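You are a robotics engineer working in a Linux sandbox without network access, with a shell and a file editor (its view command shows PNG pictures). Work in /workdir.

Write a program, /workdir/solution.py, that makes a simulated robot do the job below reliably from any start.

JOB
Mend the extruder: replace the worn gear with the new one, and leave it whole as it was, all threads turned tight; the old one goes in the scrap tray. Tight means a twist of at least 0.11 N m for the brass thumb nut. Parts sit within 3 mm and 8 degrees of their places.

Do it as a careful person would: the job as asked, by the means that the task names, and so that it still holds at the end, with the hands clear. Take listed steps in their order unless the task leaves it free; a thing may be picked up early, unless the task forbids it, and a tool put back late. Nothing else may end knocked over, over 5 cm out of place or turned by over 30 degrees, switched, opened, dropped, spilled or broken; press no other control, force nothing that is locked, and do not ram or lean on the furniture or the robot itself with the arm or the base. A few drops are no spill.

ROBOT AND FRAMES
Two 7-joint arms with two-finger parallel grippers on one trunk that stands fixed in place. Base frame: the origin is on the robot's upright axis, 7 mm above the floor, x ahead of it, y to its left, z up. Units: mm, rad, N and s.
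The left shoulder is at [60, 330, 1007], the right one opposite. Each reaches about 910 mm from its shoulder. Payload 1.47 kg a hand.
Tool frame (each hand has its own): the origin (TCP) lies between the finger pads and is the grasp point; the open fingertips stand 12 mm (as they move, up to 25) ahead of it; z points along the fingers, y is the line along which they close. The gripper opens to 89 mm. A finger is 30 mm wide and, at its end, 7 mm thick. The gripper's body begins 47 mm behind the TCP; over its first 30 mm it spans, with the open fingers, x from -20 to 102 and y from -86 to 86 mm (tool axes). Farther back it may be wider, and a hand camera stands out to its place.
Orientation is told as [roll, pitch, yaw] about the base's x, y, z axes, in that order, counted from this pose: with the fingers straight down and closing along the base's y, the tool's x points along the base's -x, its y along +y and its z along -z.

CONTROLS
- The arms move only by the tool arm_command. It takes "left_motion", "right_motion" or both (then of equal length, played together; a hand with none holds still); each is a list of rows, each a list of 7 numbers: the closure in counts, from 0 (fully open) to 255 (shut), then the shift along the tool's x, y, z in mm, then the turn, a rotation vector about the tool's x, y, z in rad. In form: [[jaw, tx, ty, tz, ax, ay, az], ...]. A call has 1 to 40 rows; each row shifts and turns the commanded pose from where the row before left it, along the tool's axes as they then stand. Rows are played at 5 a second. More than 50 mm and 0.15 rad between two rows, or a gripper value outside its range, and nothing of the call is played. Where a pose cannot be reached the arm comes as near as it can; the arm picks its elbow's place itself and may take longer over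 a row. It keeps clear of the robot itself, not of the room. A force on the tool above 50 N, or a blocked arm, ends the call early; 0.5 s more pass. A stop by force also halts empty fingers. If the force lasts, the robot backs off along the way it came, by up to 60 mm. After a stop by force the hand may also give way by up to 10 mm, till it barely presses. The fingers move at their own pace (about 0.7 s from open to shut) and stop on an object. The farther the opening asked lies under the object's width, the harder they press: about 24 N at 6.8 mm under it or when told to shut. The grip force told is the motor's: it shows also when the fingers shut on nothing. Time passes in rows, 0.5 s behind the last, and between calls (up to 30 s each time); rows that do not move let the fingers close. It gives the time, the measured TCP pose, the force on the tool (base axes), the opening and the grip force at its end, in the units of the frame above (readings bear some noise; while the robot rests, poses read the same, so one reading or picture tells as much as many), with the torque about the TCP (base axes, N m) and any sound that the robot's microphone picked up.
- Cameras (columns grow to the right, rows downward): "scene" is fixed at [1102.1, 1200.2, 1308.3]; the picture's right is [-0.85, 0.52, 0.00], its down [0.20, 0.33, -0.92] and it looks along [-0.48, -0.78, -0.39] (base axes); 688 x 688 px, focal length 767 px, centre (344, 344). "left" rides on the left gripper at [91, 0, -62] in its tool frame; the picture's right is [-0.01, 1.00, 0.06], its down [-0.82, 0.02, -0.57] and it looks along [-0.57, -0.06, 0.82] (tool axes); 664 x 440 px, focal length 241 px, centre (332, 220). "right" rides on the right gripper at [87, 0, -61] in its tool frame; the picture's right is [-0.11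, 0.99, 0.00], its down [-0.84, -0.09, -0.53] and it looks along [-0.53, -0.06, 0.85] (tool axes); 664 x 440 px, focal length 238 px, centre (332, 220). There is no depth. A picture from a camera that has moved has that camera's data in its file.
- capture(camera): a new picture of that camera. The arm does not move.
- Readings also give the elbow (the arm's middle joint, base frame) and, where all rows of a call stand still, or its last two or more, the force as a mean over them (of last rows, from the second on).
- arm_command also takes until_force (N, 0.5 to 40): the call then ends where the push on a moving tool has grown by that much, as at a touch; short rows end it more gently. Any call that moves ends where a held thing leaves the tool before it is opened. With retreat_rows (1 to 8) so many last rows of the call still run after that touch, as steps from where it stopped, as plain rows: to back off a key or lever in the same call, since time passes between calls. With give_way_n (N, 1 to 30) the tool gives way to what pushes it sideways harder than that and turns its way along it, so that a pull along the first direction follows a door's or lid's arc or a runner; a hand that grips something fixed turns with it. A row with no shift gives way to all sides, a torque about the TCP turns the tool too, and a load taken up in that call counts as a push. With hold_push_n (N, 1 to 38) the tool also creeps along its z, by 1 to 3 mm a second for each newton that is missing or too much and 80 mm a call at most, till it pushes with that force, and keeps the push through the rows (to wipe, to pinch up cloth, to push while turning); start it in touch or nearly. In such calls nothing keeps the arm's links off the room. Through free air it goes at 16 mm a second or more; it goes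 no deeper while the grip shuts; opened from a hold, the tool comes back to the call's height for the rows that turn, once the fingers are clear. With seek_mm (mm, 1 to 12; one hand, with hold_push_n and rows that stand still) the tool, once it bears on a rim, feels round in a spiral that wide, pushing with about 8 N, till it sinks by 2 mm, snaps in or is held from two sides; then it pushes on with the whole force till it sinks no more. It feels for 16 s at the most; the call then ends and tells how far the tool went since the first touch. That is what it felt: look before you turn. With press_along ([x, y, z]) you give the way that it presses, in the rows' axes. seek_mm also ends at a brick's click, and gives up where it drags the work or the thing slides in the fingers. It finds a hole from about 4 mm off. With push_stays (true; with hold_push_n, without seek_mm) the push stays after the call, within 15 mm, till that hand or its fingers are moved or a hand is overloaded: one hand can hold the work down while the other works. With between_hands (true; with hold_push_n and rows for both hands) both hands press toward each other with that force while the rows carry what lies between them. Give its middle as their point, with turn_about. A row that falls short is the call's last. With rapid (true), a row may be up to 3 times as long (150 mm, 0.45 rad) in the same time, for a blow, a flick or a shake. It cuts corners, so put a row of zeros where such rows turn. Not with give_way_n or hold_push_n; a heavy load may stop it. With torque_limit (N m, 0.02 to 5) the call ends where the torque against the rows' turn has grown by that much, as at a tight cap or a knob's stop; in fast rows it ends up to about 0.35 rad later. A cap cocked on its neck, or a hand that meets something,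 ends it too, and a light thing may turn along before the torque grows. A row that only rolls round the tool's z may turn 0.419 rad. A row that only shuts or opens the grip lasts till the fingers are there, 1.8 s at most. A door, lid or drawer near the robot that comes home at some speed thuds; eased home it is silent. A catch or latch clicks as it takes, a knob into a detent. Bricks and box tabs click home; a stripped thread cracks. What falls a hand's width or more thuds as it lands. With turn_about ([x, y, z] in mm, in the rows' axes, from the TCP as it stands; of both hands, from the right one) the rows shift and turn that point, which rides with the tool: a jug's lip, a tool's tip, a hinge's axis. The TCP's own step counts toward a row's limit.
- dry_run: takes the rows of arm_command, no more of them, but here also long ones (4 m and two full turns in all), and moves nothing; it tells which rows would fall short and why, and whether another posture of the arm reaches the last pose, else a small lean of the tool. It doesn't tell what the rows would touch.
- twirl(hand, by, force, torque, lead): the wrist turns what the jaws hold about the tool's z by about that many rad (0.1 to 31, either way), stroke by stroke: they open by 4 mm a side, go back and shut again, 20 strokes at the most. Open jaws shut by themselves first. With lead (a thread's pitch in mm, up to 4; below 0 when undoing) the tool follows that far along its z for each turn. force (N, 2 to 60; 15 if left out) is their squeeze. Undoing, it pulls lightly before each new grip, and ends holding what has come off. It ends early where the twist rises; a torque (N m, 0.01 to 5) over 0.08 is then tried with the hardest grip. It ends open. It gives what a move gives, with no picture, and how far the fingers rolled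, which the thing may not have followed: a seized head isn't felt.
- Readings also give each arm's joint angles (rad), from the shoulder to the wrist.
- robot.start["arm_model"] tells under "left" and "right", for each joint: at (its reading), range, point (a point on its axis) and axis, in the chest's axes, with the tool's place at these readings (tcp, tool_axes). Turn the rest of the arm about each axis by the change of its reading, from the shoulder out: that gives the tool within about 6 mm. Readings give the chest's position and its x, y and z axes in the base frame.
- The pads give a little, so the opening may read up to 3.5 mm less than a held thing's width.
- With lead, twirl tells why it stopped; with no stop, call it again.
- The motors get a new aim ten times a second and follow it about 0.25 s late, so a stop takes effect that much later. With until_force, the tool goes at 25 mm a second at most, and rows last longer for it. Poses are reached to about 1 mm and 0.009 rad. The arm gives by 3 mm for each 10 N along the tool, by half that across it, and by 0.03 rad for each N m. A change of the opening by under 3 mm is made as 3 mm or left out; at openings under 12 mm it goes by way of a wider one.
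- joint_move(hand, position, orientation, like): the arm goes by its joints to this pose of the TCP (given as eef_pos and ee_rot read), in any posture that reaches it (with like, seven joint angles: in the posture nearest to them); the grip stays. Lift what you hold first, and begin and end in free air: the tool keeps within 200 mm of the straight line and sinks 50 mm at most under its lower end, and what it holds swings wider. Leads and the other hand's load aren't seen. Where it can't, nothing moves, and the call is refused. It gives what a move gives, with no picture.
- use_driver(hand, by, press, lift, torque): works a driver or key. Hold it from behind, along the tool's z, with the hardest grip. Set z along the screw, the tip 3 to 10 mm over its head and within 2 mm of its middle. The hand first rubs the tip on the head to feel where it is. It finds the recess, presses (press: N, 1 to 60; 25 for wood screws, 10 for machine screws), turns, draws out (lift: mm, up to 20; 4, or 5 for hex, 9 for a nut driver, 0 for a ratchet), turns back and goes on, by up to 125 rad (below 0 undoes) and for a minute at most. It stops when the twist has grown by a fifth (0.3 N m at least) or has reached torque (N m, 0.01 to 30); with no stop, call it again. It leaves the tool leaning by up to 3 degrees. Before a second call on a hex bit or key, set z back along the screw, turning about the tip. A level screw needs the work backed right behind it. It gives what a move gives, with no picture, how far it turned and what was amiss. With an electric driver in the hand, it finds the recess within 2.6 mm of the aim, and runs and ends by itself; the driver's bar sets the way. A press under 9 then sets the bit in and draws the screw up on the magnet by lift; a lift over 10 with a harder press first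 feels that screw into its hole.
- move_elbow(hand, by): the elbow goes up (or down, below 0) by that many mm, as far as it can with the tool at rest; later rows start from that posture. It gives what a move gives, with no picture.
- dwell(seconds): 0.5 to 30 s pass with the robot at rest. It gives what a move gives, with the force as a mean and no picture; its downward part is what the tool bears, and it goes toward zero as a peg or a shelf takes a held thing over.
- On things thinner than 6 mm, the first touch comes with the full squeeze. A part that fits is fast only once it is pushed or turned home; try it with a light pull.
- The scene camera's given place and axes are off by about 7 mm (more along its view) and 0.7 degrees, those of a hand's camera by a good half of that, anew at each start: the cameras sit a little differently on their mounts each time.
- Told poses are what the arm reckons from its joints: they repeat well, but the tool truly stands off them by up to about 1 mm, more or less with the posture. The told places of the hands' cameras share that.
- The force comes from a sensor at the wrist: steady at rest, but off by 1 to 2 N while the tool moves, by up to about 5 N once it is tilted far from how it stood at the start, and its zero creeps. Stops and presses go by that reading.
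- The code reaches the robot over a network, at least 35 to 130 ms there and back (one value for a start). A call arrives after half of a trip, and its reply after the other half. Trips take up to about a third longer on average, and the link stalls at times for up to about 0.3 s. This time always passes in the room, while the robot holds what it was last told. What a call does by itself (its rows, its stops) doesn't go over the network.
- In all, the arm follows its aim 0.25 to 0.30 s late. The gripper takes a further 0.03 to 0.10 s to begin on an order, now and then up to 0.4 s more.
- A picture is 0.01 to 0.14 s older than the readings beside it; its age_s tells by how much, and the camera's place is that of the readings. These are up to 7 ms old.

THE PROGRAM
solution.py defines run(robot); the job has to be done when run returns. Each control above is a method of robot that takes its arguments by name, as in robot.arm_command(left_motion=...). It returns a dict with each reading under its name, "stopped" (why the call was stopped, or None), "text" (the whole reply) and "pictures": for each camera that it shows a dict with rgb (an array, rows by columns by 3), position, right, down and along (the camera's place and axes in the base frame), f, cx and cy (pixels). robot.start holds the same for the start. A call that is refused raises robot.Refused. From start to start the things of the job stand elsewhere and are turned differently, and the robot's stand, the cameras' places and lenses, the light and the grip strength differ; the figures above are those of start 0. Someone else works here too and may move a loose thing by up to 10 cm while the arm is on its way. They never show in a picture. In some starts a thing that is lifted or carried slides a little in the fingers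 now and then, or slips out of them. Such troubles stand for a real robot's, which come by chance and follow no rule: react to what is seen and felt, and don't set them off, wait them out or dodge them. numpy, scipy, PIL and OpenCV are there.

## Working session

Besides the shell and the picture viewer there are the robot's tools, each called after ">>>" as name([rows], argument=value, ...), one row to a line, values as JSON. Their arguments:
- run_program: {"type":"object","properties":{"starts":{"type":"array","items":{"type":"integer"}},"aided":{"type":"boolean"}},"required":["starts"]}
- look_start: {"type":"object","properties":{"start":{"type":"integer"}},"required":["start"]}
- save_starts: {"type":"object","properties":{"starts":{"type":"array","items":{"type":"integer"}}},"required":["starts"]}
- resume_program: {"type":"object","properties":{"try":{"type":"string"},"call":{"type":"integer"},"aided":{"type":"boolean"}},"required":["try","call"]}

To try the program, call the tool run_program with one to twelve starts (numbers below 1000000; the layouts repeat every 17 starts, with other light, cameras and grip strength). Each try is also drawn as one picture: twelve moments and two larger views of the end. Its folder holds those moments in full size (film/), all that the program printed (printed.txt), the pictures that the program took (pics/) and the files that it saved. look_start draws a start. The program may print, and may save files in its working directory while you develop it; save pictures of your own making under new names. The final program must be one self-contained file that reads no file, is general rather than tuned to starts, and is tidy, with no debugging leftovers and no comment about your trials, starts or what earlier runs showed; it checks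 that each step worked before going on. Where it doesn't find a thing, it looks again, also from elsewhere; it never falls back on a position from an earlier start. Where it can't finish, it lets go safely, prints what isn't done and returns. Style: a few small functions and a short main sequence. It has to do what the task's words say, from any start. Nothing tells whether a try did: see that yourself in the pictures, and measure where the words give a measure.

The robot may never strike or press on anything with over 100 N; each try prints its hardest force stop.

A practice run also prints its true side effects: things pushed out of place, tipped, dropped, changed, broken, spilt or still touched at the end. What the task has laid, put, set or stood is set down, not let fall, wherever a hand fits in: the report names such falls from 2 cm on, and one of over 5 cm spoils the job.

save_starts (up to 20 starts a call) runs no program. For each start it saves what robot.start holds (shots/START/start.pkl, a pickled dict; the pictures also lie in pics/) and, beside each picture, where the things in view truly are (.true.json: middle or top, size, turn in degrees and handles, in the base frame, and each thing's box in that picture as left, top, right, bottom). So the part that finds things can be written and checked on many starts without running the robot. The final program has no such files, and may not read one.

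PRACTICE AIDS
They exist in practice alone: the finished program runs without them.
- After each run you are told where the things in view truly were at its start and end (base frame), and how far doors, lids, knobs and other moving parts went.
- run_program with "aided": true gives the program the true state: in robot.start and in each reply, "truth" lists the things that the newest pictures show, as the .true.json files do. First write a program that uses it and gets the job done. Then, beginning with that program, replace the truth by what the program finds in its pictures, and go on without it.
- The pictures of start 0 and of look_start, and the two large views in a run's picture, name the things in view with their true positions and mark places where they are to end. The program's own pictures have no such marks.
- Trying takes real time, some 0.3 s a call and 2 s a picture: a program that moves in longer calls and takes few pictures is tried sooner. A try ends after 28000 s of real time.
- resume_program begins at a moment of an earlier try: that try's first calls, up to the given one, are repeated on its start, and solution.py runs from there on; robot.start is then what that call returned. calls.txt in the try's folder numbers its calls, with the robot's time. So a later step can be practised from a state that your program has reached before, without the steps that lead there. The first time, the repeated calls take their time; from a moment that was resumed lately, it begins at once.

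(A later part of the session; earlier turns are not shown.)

>>> run_program(starts=[0,2,5,6,7,10,11,12], aided=true)

```text
start 0: the program ran to its end; ended at 59 s after 32 calls; force stops 0; side effects: none; picture: runs/014_start0/film.png
truly, at the start (base frame, mm): extruder middle [623.0, 396.0, 907.0], turned -89.0 degrees; new gear middle [636.0, -90.0, 865.0], turned -30.0 degrees; gear cover middle [623.0, 396.0, 922.0], turned -89.0 degrees; finned cooler middle [623.0, 396.0, 936.0], turned -89.0 degrees; cooling fan middle [623.0, 396.0, 948.0], turned -89.0 degrees; brass thumb nut middle [604.0, 415.0, 961.0], turned 116.0 degrees; brass thumb nut middle [643.0, 378.0, 961.0], turned 53.0 degrees; scrap tray top [616.0, 90.0, 857.0], turned -101.0 degrees; scrap tray middle [616.0, 90.0, 874.0], turned -101.0 degrees; spares tray middle [631.0, -77.0, 868.0], turned -103.0 degrees
truly, at the end (base frame, mm): extruder middle [623.0, 396.0, 907.0], turned -89.0 degrees; new gear middle [636.0, -90.0, 865.0], turned -30.0 degrees; gear cover middle [623.0, 396.0, 922.0], turned -89.0 degrees; finned cooler middle [623.0, 396.0, 936.0], turned -89.0 degrees; cooling fan middle [623.0, 396.0, 948.0], turned -89.0 degrees; brass thumb nut middle [604.0, 415.0, 961.0], turned 116.0 degrees; brass thumb nut middle [643.0, 378.0, 961.0], turned 53.0 degrees; scrap tray top [616.0, 90.0, 857.0], turned -101.0 degrees
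truly, parts that move: reflow hot plate start key slides from 0 (shut) to 3 (open) mm: -0 at the start, -0 to -0 on the way, -0 at the end

start 2: the program ran to its end; ended at 62 s after 41 calls; force stops 0; side effects: none; picture: runs/014_start2/film.png
truly, at the start (base frame, mm): extruder middle [701.0, 186.0, 917.0], turned -96.0 degrees; new gear middle [627.0, -235.0, 875.0], turned -88.0 degrees; gear cover middle [701.0, 186.0, 931.0], turned -96.0 degrees; finned cooler middle [701.0, 186.0, 946.0], turned -96.0 degrees; cooling fan middle [701.0, 186.0, 957.0], turned -96.0 degrees; brass thumb nut middle [685.0, 207.0, 969.0], turned -96.0 degrees; brass thumb nut middle [718.0, 166.0, 969.0], turned -34.0 degrees; scrap tray top [658.0, -53.0, 868.0], turned -81.0 degrees; scrap tray middle [658.0, -53.0, 885.0], turned -81.0 degrees; spares tray middle [641.0, -219.0, 878.0], turned -92.0 degrees
truly, at the end (base frame, mm): extruder middle [684.0, 191.0, 917.0], turned -94.0 degrees; new gear middle [627.0, -235.0, 875.0], turned -88.0 degrees; gear cover middle [684.0, 190.0, 931.0], turned -95.0 degrees; finned cooler middle [684.0, 190.0, 946.0], turned -95.0 degrees; cooling fan middle [684.0, 190.0, 957.0], turned -95.0 degrees; brass thumb nut middle [667.0, 211.0, 969.0], turned -94.0 degrees; brass thumb nut middle [702.0, 171.0, 969.0], turned -42.0 degrees; scrap tray top [658.0, -53.0, 868.0], turned -81.0 degrees
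truly, parts that move: reflow hot plate start key slides from 0 (shut) to 3 (open) mm: -0 at the start, -0 to -0 on the way, -0 at the end; brass wool slides from 0 (shut) to 10 (open) mm: -0 at the start, -0 to -0 on the way, -0 at the end

start 5: the program ran to its end; ended at 182 s after 112 calls; force stops 0; side effects: none; picture: runs/014_start5/film.png
truly, at the start (base frame, mm): 
truly, at the end (base frame, mm): 
[21] Trying again: the looks at the extruder do not agree.
[34] Trying again: the looks at the extruder do not agree.
[47] Trying again: the looks at the extruder do not agree.
[60] Trying again: the looks at the extruder do not agree.
[73] Trying again: the looks at the extruder do not agree.
[86] Trying again: the looks at the extruder do not agree.
[99] Trying again: the looks at the extruder do not agree.
[112] Trying again: the looks at the extruder do not agree.
[112] EXC Failed('it went amiss too often')

start 6: the program ran to its end; ended at 65 s after 45 calls; force stops 0; side effects: none; picture: runs/014_start6/film.png
truly, at the start (base frame, mm): extruder middle [576.0, 132.0, 914.0], turned -57.0 degrees; new gear middle [545.0, -54.0, 875.0], turned -57.0 degrees; gear cover middle [576.0, 132.0, 928.0], turned -57.0 degrees; finned cooler middle [576.0, 132.0, 942.0], turned -57.0 degrees; cooling fan middle [576.0, 132.0, 953.0], turned -57.0 degrees; brass thumb nut middle [551.0, 137.0, 964.0], turned -57.0 degrees; brass thumb nut middle [601.0, 127.0, 965.0], turned -94.0 degrees; scrap tray top [566.0, -225.0, 868.0], turned -102.0 degrees; spares tray middle [537.0, -66.0, 879.0], turned -81.0 degrees; scrap tray middle [566.0, -225.0, 883.0], turned -102.0 degrees
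truly, at the end (base frame, mm): extruder middle [576.0, 132.0, 914.0], turned -57.0 degrees; new gear middle [545.0, -54.0, 875.0], turned -57.0 degrees; gear cover middle [576.0, 132.0, 928.0], turned -57.0 degrees; finned cooler middle [576.0, 132.0, 942.0], turned -57.0 degrees; cooling fan middle [576.0, 132.0, 953.0], turned -57.0 degrees; brass thumb nut middle [551.0, 137.0, 964.0], turned -57.0 degrees; brass thumb nut middle [601.0, 127.0, 965.0], turned -94.0 degrees; scrap tray top [566.0, -225.0, 868.0], turned -102.0 degrees; extruder leaflet middle [506.0, 676.0, 1001.0], turned -86.0 degrees; scrap tray middle [566.0, -225.0, 883.0], turned -102.0 degrees; pasted board middle [671.0, 389.0, 866.0], turned -51.0 degrees
truly, parts that move: reflow hot plate start key slides from 0 (shut) to 3 (open) mm: -0 at the start, -0 to -0 on the way, -0 at the end; brass wool slides from 0 (shut) to 10 (open) mm: -0 at the start, -0 to -0 on the way, -0 at the end
[21] Trying again: the looks at the extruder do not agree.

start 7: the program ran to its end; ended at 46 s after 30 calls; force stops 0; side effects: none; picture: runs/014_start7/film.png
truly, at the start (base frame, mm): extruder middle [630.0, 172.0, 915.0], turned -68.0 degrees; new gear middle [577.0, -51.0, 876.0], turned -29.0 degrees; gear cover middle [630.0, 172.0, 929.0], turned -68.0 degrees; finned cooler middle [630.0, 172.0, 943.0], turned -68.0 degrees; cooling fan middle [630.0, 172.0, 953.0], turned -68.0 degrees; brass thumb nut middle [607.0, 182.0, 965.0], turned -68.0 degrees; brass thumb nut middle [654.0, 162.0, 966.0], turned 19.0 degrees; scrap tray top [550.0, -247.0, 868.0], turned -71.0 degrees; spares tray middle [596.0, -67.0, 879.0], turned -118.0 degrees; scrap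 tray middle [550.0, -247.0, 884.0], turned -71.0 degrees
truly, at the end (base frame, mm): extruder middle [630.0, 172.0, 915.0], turned -68.0 degrees; new gear middle [577.0, -51.0, 876.0], turned -29.0 degrees; gear cover middle [630.0, 172.0, 929.0], turned -68.0 degrees; finned cooler middle [630.0, 172.0, 943.0], turned -68.0 degrees; cooling fan middle [630.0, 172.0, 953.0], turned -68.0 degrees; brass thumb nut middle [607.0, 182.0, 965.0], turned -68.0 degrees; brass thumb nut middle [654.0, 162.0, 966.0], turned 19.0 degrees; scrap tray top [550.0, -247.0, 868.0], turned -71.0 degrees; scrap tray middle [550.0, -247.0, 884.0], turned -71.0 degrees; extruder leaflet middle [648.0, 640.0, 996.0], turned -93.0 degrees
truly, parts that move: brass wool slides from 0 (shut) to 10 (open) mm: -0 at the start, -0 to -0 on the way, -0 at the end; reflow hot plate start key slides from 0 (shut) to 3 (open) mm: -0 at the start, -0 to -0 on the way, -0 at the end

start 10: the program ran to its end; ended at 46 s after 31 calls; force stops 0; side effects: none; picture: runs/014_start10/film.png
truly, at the start (base frame, mm): extruder middle [502.0, 280.0, 911.0], turned -110.0 degrees; new gear middle [601.0, -186.0, 870.0], turned 167.0 degrees; gear cover middle [502.0, 280.0, 925.0], turned -110.0 degrees; finned cooler middle [502.0, 280.0, 940.0], turned -110.0 degrees; cooling fan middle [502.0, 280.0, 951.0], turned -110.0 degrees; brass thumb nut middle [491.0, 304.0, 964.0], turned -9.0 degrees; brass thumb nut middle [513.0, 257.0, 963.0], turned -168.0 degrees; scrap tray top [575.0, -23.0, 863.0], turned -110.0 degrees; scrap tray middle [575.0, -23.0, 879.0], turned -110.0 degrees; extruder leaflet middle [502.0, 643.0, 984.0], turned -88.0 degrees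; spares tray middle [614.0, -204.0, 874.0], turned -67.0 degrees
truly, at the end (base frame, mm): extruder middle [502.0, 280.0, 911.0], turned -110.0 degrees; new gear middle [601.0, -186.0, 870.0], turned 167.0 degrees; gear cover middle [502.0, 280.0, 925.0], turned -110.0 degrees; finned cooler middle [502.0, 280.0, 940.0], turned -110.0 degrees; cooling fan middle [502.0, 280.0, 951.0], turned -110.0 degrees; brass thumb nut middle [491.0, 304.0, 964.0], turned -9.0 degrees; brass thumb nut middle [513.0, 257.0, 963.0], turned -168.0 degrees; scrap tray top [575.0, -23.0, 863.0], turned -110.0 degrees; extruder leaflet middle [502.0, 643.0, 984.0], turned -88.0 degrees; pasted board middle [663.0, 465.0, 861.0], turned -118.0 degrees
truly, parts that move: reflow hot plate start key slides from 0 (shut) to 3 (open) mm: -0 at the start, -0 to -0 on the way, -0 at the end

start 11: the program ran to its end; ended at 46 s after 31 calls; force stops 0; side effects: none; picture: runs/014_start11/film.png
truly, at the start (base frame, mm): extruder middle [642.0, 342.0, 918.0], turned -18.0 degrees; new gear middle [663.0, 130.0, 878.0], turned 5.0 degrees; gear cover middle [642.0, 342.0, 932.0], turned -18.0 degrees; finned cooler middle [642.0, 342.0, 946.0], turned -18.0 degrees; cooling fan middle [642.0, 342.0, 957.0], turned -18.0 degrees; brass thumb nut middle [620.0, 330.0, 969.0], turned -173.0 degrees; brass thumb nut middle [665.0, 354.0, 969.0], turned -74.0 degrees; scrap tray top [700.0, -38.0, 871.0], turned -128.0 degrees; scrap tray middle [700.0, -38.0, 888.0], turned -128.0 degrees; spares tray middle [675.0, 129.0, 881.0], turned -82.0 degrees
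truly, at the end (base frame, mm): extruder middle [642.0, 342.0, 918.0], turned -18.0 degrees; new gear middle [663.0, 130.0, 878.0], turned 5.0 degrees; gear cover middle [642.0, 342.0, 932.0], turned -18.0 degrees; finned cooler middle [642.0, 342.0, 946.0], turned -18.0 degrees; cooling fan middle [642.0, 342.0, 957.0], turned -18.0 degrees; brass thumb nut middle [620.0, 330.0, 969.0], turned -173.0 degrees; brass thumb nut middle [665.0, 354.0, 969.0], turned -74.0 degrees; scrap tray top [700.0, -38.0, 871.0], turned -128.0 degrees
truly, parts that move: reflow hot plate start key slides from 0 (shut) to 3 (open) mm: -0 at the start, -0 to -0 on the way, -0 at the end; brass wool slides from 0 (shut) to 10 (open) mm: -0 at the start, -0 to -0 on the way, -0 at the end

start 12: the program ran to its end; ended at 48 s after 30 calls; force stops 0; side effects: none; picture: runs/014_start12/film.png
truly, at the start (base frame, mm): extruder middle [621.0, 69.0, 921.0], turned -49.0 degrees; new gear middle [624.0, -247.0, 881.0], turned -154.0 degrees; gear cover middle [621.0, 69.0, 935.0], turned -49.0 degrees; finned cooler middle [621.0, 69.0, 949.0], turned -49.0 degrees; cooling fan middle [621.0, 69.0, 960.0], turned -49.0 degrees; brass thumb nut middle [595.0, 71.0, 972.0], turned -93.0 degrees; brass thumb nut middle [646.0, 68.0, 972.0], turned 108.0 degrees; scrap tray top [631.0, -90.0, 874.0], turned -74.0 degrees; scrap tray middle [631.0, -90.0, 890.0], turned -74.0 degrees; spares tray middle [627.0, -231.0, 884.0], turned -72.0 degrees
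truly, at the end (base frame, mm): extruder middle [621.0, 69.0, 921.0], turned -49.0 degrees; new gear middle [624.0, -247.0, 881.0], turned -154.0 degrees; gear cover middle [621.0, 69.0, 935.0], turned -49.0 degrees; finned cooler middle [621.0, 69.0, 949.0], turned -49.0 degrees; cooling fan middle [621.0, 69.0, 960.0], turned -49.0 degrees; brass thumb nut middle [595.0, 71.0, 972.0], turned -93.0 degrees; brass thumb nut middle [646.0, 68.0, 972.0], turned 108.0 degrees; scrap tray top [631.0, -90.0, 874.0], turned -74.0 degrees; extruder leaflet middle [562.0, 612.0, 1011.0], turned -85.0 degrees; spares tray middle [627.0, -231.0, 884.0], turned -72.0 degrees
truly, parts that move: reflow hot plate start key slides from 0 (shut) to 3 (open) mm: -0 at the start, -0 to -0 on the way, -0 at the end; brass wool slides from 0 (shut) to 10 (open) mm: -0 at the start, -0 to -0 on the way, -0 at the end
```

```bash
cd /workdir; ls; ls dev runs; wc -l dev/p_*.py; cat dev/build.sh
```

```text
dev
out
pics
runs
shots
solution.py
start0
dev:
base.py
build.sh
col.py
data.py
held.py
lay.pkl
mont.py
ov2.py
overview.py
p_aided.py
p_hand.py
p_job.py
p_log.py
p_see.py
t1.py
t2.py
t3.py
t4.py

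runs:
002_start0
003_start0
004_start0
005_start0
006_start0
007_start0
008_start0
009_start0
011_start19
011_start8
012_start19
012_start8
013_start0
013_start1
013_start3
013_start4
013_start6
013_start7
014_start0
014_start10
014_start11
014_start12
014_start2
014_start5
014_start6
014_start7
  338 dev/p_aided.py
  175 dev/p_hand.py
  498 dev/p_job.py
   75 dev/p_log.py
  180 dev/p_see.py
 1266 total
cd /workdir; cat dev/p_hand.py dev/p_see.py dev/p_job.py $1 > solution.py; python3 -c "
import runpy; runpy.run_path('solution.py')"; wc -l solution.py
```

```bash
cd /workdir; cat dev/p_hand.py dev/p_see.py
```

```text
"""Swap the extruder's worn gear for the new one.

The thumb nuts, fan, cooler and cover are laid on bare bench, the worn gear goes in the scrap tray,
and the stack is built up again on the new gear. Things are found in the hand cameras' pictures.
"""

from dataclasses import dataclass, field, replace

import cv2
import numpy as np
from scipy import ndimage, stats
from scipy.optimize import least_squares
from scipy.spatial.transform import Rotation

PI = np.pi
UP = np.array([0.0, 0.0, 1.0])


class Failed(Exception):
    """The job cannot go on."""


    """A step went amiss and is worth another go."""


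def turned(yaw):
    return Rotation.from_euler("z", yaw).as_matrix()


def heading(yaw):
    return np.stack([np.cos(yaw), np.sin(yaw)], -1)


def wrap(angle, period=2 * PI):
    return (angle + period / 2) % period - period / 2


def gap(a, b):
    return np.linalg.norm(np.asarray(a)[..., :2] - np.asarray(b)[..., :2], axis=-1)


# ---------------------------------------------------------------- hands

FINGERS_DOWN = np.diag([-1.0, 1.0, -1.0])
ARM, WRIST_OUT, WRIST_UP = 640.0, 76.0, 246.5
WRIST_LIMIT = PI - 0.4
# Wrist rolls that put the hand's camera toward the shoulder, to the right, and away from the shoulder.
INWARD, RIGHTWARD, OUTWARD = -WRIST_LIMIT, PI / 2 - WRIST_LIMIT, PI - WRIST_LIMIT
STILL = [[0] * 6]


def tip_length(width):
    """How far the fingertips stand ahead of the TCP at this opening."""
    return np.interp(width, [0, 15, 37, 54, 72, 89], [25, 26, 25.2, 23, 18.8, 12.7])


class Hand:
    """One arm, worked with the fingers straight down."""

    def __init__(self, robot, side):
        self.robot, self.side, self.last = robot, side, robot.start
        self.shoulder = np.add(robot.start["chest position"], robot.start["arm_model"][side]["point"][0])
        self.jaw, self.holding, self.mount = 0, None, np.zeros(6)
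        self.aim, self.aim_axes = self.pos, self.axes

    def read(self, name):
        return np.array(self.last[f"{self.side}_{name}"])

    @property
    def pos(self):
        return self.read("eef_pos")

    @property
    def axes(self):
        return Rotation.from_euler("xyz", self.read("ee_rot")).as_matrix() @ FINGERS_DOWN

    @property
    def yaw(self):
        return self.read("ee_rot")[2]

    def bearing(self, xy):
        xy = np.asarray(xy)
        return np.arctan2(xy[..., 1] - self.shoulder[1], xy[..., 0] - self.shoulder[0])

    def spare(self, xy, z):
        """How much farther out than xy the TCP could go at height z."""
        return np.sqrt(ARM**2 - (z + WRIST_UP - self.shoulder[2]) ** 2) + WRIST_OUT - gap(xy, self.shoulder)

    def within_reach(self, xy, z):
        return np.append(xy[:2] + min(0.0, self.spare(xy, z)) * heading(self.bearing(xy)), z)

    def wrist(self, xy, yaw):
        """The wrist's roll from the middle of its range for this yaw at this place."""
        return wrap(yaw - self.bearing(xy) + PI)

    def facing(self, xy, wrist):
        return self.bearing(xy) + wrist - PI

    def note(self, reply, free=False):
        """Take a reply in, keep track of the commanded pose and of what is held, and return why it stopped."""
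        self.last = reply
        short = any("out of reach" in key for key in reply)
        share = 0.5 if free and not short and not reply["stopped"] else 1.0
        off = Rotation.from_matrix(self.axes @ self.aim_axes.T).as_rotvec()
        self.aim = self.aim + share * (self.pos - self.aim)
        self.aim_axes = Rotation.from_rotvec(share * off).as_matrix() @ self.aim_axes
        if self.holding:
            self.holding.xy = self.pos[:2]
            if self.read("width") < self.holding.width - 6:
                name, self.holding = self.holding.name, None
                raise Again(f"the {name} slipped out of the fingers")
        if short:
            raise Again(f"the {self.side} arm fell short")
        return reply["stopped"]

    def play(self, rows, free=False, **how):
        rows = [[self.jaw, *map(float, row)] for row in rows]
        return self.note(self.robot.arm_command(**{self.side + "_motion": rows}, **how), free)

    def move(self, pos, yaw=None, step=35, **how):
        """Go straight to pos, rolling the way the wrist allows; returns why it stopped, if it did."""
        pos, start = np.array(pos, float), self.aim
        level = self.aim_axes @ FINGERS_DOWN
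        now, turn = np.arctan2(level[1, 0], level[0, 0]), 0.0
        if yaw is not None:
            roll = self.read("joint angles")[6] * (1 if self.side == "left" else -1)
            roll += wrap(self.wrist(start, now) - roll)
            turn = self.wrist(pos, yaw) - roll + self.bearing(pos) - self.bearing(start)
        count = int(max(np.linalg.norm(pos - start) / step, abs(turn) / 0.13)) + 1
        for first in range(0, count, 40):
            rows = []
            for done in np.arange(first + 1, min(first + 40, count) + 1) / count:
                to, axes = start + done * (pos - start), turned(now + done * turn) @ FINGERS_DOWN
                roll = Rotation.from_matrix(self.aim_axes.T @ axes).as_rotvec()
                rows.append([*(self.aim_axes.T @ (to - self.aim)), *roll])
                self.aim, self.aim_axes = to, axes
            if self.play(rows, free=True, **how):
                return self.last["stopped"]
        return None

    def go(self, pos, yaw=None, exact=False):
        """Move through free air."""
        for _ in range(3 if exact else 1):
            if self.move(pos, yaw):
                raise Again(f"the {self.side} hand was stopped on its way")
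            if gap(self.pos, pos) < 0.6 and (yaw is None or abs(wrap(self.yaw - yaw)) < 0.006):
                return

    def feel(self, z, force=4.0):
        """Go straight up or down to z; True if something was met first."""
        return bool(self.move([*self.aim[:2], z], step=4.5, until_force=force))

    def lower(self, z):
        if self.feel(z, 6):
            raise Again(f"the {self.side} hand met something on its way down")

    def open(self, width):
        self.holding = None
        self.jaw = int(np.clip((89.8 - width) / 0.355, 0, 255))
        self.play(STILL, free=True)

    def shut(self):
        self.jaw = 255
        self.play(STILL)
        return self.read("width")

    def twirl(self, **how):
        stop = self.note(self.robot.twirl(hand=self.side, **how))
        self.jaw = 255 if self.read("grip_force") > 3 else int((89.8 - self.read("width")) / 0.355)
        return stop or ""

    def look(self):
        self.note(self.robot.dwell(seconds=0.5), free=True)
        return View(self.robot.capture(camera=self.side)["pictures"][self.side], self.mount)


# ---------------------------------------------------------------- seeing

# Bounds of a pixel's tone: log of red over green, of green over blue and of brightness, less the bench's own.
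COLOURS = {
    "wood": [((-0.08, -0.11, -1.1), (0.08, 0.13, 0.4))],
    "grey": [((-0.36, -0.6, -9), (0.0, -0.1, 9)), ((-0.3, -0.6, -9), (-0.08, -0.04, 9))],
    "white": [((-0.36, -0.6, -0.25), (0.0, -0.08, 9))],
    "orange": [((0.23, 0.08, -9), (0.7, 2, 9))],
    "red": [((0.42, -0.6, -9), (2, 0.14, 9))],
    "green": [((-2, -0.22, -9), (-0.3, 0.35, 9))],
    "brass": [((-0.5, 0.4, -9), (0.26, 2, 9)), ((-0.25, 0.17, -9), (0.26, 2, 9)), ((-0.3, -0.2, 0.2), (-0.06, 2, 9))],
    "dark": [((-0.25, -0.3, -9), (0.45, 0.25, -0.7))],
}
RIM_POINTS = 96
MOUNT_SPREAD = [4, 4, 4, 0.007, 0.007, 0.007]


class View:
    """A picture from a hand's camera; mount corrects that camera's told place and axes."""

    def __init__(self, picture, mount):
        self.f, self.centre = picture["f"], np.array([picture["cx"], picture["cy"]]) - 0.5
        self.place, self.mount = np.array(picture["position"]), mount
        self.axes = np.array([picture[key] for key in ("right", "down", "along")])
        self.rgb = cv2.GaussianBlur(picture["rgb"].astype(np.float32), (0, 0), 0.8)
        log = np.log(self.rgb + 15)
        tone = np.dstack([log[..., 0] - log[..., 1], log[..., 1] - log[..., 2], log.mean(2)])
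        some = tone[: len(tone) * 2 // 3 : 2, ::2].reshape(-1, 3)
        warm = some[some[:, 0] + some[:, 1] > min(0.15, np.median(some[:, 0] + some[:, 1]))]
        wood = np.median(warm[warm[:, 2] >= np.percentile(warm[:, 2], 65)], axis=0)
        self.tone = tone - wood + np.float32([0, 0, 0.1])

    def project(self, points):
        seen = ((points - self.place) @ self.axes.T - self.mount[:3]) @ Rotation.from_rotvec(self.mount[3:]).as_matrix()
        return self.f * seen[..., :2] / np.maximum(seen[..., 2:], 1) + self.centre

    def mask(self, colour):
        return np.max([cv2.inRange(self.tone, *bounds) for bounds in COLOURS[colour]], axis=0) / np.float32(255)

    def plan(self, colour, xy, z):
        """For a table of places at height z: how far each shows this colour."""
        return sample(self.mask(colour), self.project(np.dstack([xy, np.full(xy.shape[:2], z)])))


def sample(image, pixels):
    return cv2.remap(image, np.clip(pixels, -9, 9999).astype(np.float32), None, cv2.INTER_LINEAR)


def square(half, cell):
    steps = np.arange(-int(half / cell), int(half / cell) + 1) * cell
    return np.stack(np.meshgrid(steps, steps, indexing="ij"), -1)


@dataclass(eq=False)
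class Thing:
    """An upright box or cylinder that stands at xy, with its foot at z."""

    name: str
    colour: str
    size: np.ndarray
    round: bool
    xy: np.ndarray = None
    z: float = 0.0
    yaw: float = 0.0

    @property
    def width(self):
        return self.size[0]

    @property
    def top(self):
        return self.z + self.size[2]

    @property
    def symmetry(self):
        return PI if self.size[0] > self.size[1] else PI / 2

    def to_base(self, shares):
        """Points given as shares of its size, in the base frame."""
        return (shares * self.size) @ turned(self.yaw).T + [*self.xy, self.z]

    def to_own(self, xy):
        return (xy - self.xy) @ turned(self.yaw)[:2, :2]

    def outside(self, xy):
        """How far places lie outside its footprint."""
        own = self.to_own(xy)
        return np.linalg.norm(own, axis=-1) - self.width / 2 if self.round else (abs(own) - self.size[:2] / 2).max(-1)

    def rim(self):
        """Points round its top, as shares of its size, and the rim's direction at each."""
        angles = (np.arange(RIM_POINTS) + 0.5) * 2 * PI / RIM_POINTS
        points = np.c_[np.cos(angles), np.sin(angles), 0 * angles]
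        if not self.round:
            points /= abs(points).max(1, keepdims=True)
        return points / 2 + UP, np.cross(UP, points if self.round else np.trunc(points))


def search(view, thing, radius, allowed=lambda xy: True):
    """The likeliest place and turn of a thing near where it was, by its colour and shape; None if it is not there."""
    cell = max(1.0, thing.width / 32)
    grid, patch = thing.xy + square(radius + thing.width, cell), square(0.8 * thing.width + 8, cell)
    seen = view.plan(thing.colour, grid, thing.top - thing.size[2] / 4)
    away = gap(grid, thing.xy)
    handicap = np.where(allowed(grid) & (away <= radius), 0.1 * away / max(radius, 100), 9)
    best, found = 0.5, None
    for yaw in [0] if thing.round else np.arange(0, thing.symmetry, 0.07):
        out = replace(thing, xy=0, yaw=thing.yaw + yaw).outside(patch)
        inner, ring = out < 0, (out > 3) & (out < 7 + thing.width / 15)
        score = cv2.filter2D(seen, -1, inner / inner.sum() - 0.8 * ring / ring.sum()) - handicap
        if score.max() > best:
            best, found = score.max(), replace(thing, xy=grid.reshape(-1, 2)[score.argmax()], yaw=thing.yaw + yaw)
    search.best = best
    return found


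def edges(view, thing, reach):
    """Those points of a thing's rim that have an edge within reach pixels, their normals, and where that edge is."""
    points, along = thing.rim()
    pixels, ahead, below = (view.project(thing.to_base(points + step)) for step in (0, 0.01 * along, -UP))
    normals = (ahead - pixels)[:, ::-1] * [-1, 1]
    normals /= np.linalg.norm(normals, axis=1, keepdims=True) + 1e-9
    steps = np.arange(-reach - 3, reach + 3.1, 0.25)
    lines = pixels[:, None] + steps[:, None] * normals[:, None]
    rgb, own = np.sqrt(sample(view.rgb, lines)), sample(view.mask(thing.colour), lines) > 0.5
    change = rgb[:, 16:-8] - rgb[:, 8:-16]
    fall = np.minimum(-change, rgb[:, :-24] - rgb[:, 16:-8]).sum(2) / 1.7
    side_shows = ((below - pixels) * normals).sum(1, keepdims=True) > 2
    contrast = np.where(side_shows, -change.sum(2) / 1.7, np.linalg.norm(change, axis=2))
    fitting = np.where(side_shows, fall, contrast * ~own[:, 20:-4]) * own[:, 4:-20]
    good, best = (fitting.max(1) > 0.7) & rgb.any(axis=2).all(axis=1), fitting.argmax(1)[:, None]
    peak = np.maximum(contrast - 0.6 * np.take_along_axis(contrast, best, 1), 0)
    peak = (peak * (abs(np.arange(peak.shape[1]) - best) < 6))[good]
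    offsets = peak @ steps[12:-12] / peak.sum(1)
    return points[good], normals[good], pixels[good] + offsets[:, None] * normals[good]


def misfit(view, thing, points, normals, pixels):
    return ((view.project(thing.to_base(points)) - pixels) * normals).sum(1)


def fit(views, build, guess, spread, reaches=(7, 4, 2, 2)):
    """Adjust numbers till the things that build makes of them lie on their edges in all views."""
    numbers = guess = np.array(guess, float)
    for reach in reaches:
        found = [(view, i, edges(view, thing, reach)) for view in views for i, thing in enumerate(build(numbers))]

        def errors(trial):
            things = build(trial)
            off = np.concatenate([misfit(view, things[i], *seen) for view, i, seen in found]) * 4 / reach
            return np.append(np.sign(off) * np.sqrt(np.log1p(off**2)), (trial - guess) / spread)

        numbers = least_squares(errors, numbers, x_scale=spread).x
    return build(numbers)


def match(view, thing):
    """The share of a thing's outline that lies on edges of its colour."""
    return np.sum(abs(misfit(view, thing, *edges(view, thing, 2))) < 1.3) / RIM_POINTS


def find(view, thing, radius, allowed=lambda xy: True, stretch=1e-4):
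    """Bring a thing's place up to date from a view; False if the view does not show it."""
    rough = search(view, thing, radius, allowed)
    if not rough:
        return False
    (exact,) = fit([view], lambda n: [replace(thing, xy=n[:2], yaw=n[2], size=n[3] * thing.size)],
                   [*rough.xy, rough.yaw, 1], [20, 20, 0.5, stretch])
    if match(view, exact) < 0.25:
        return False
    thing.xy, thing.size = exact.xy, exact.size
    thing.yaw += wrap(exact.yaw - thing.yaw, thing.symmetry)
    return True


def ground_height(views, places):
    """The height at which two views agree best on where there is bare wood."""
    return max(range(700, 1000, 3), key=lambda z: np.corrcoef([v.plan("wood", places, z).ravel() for v in views])[0, 1])
```

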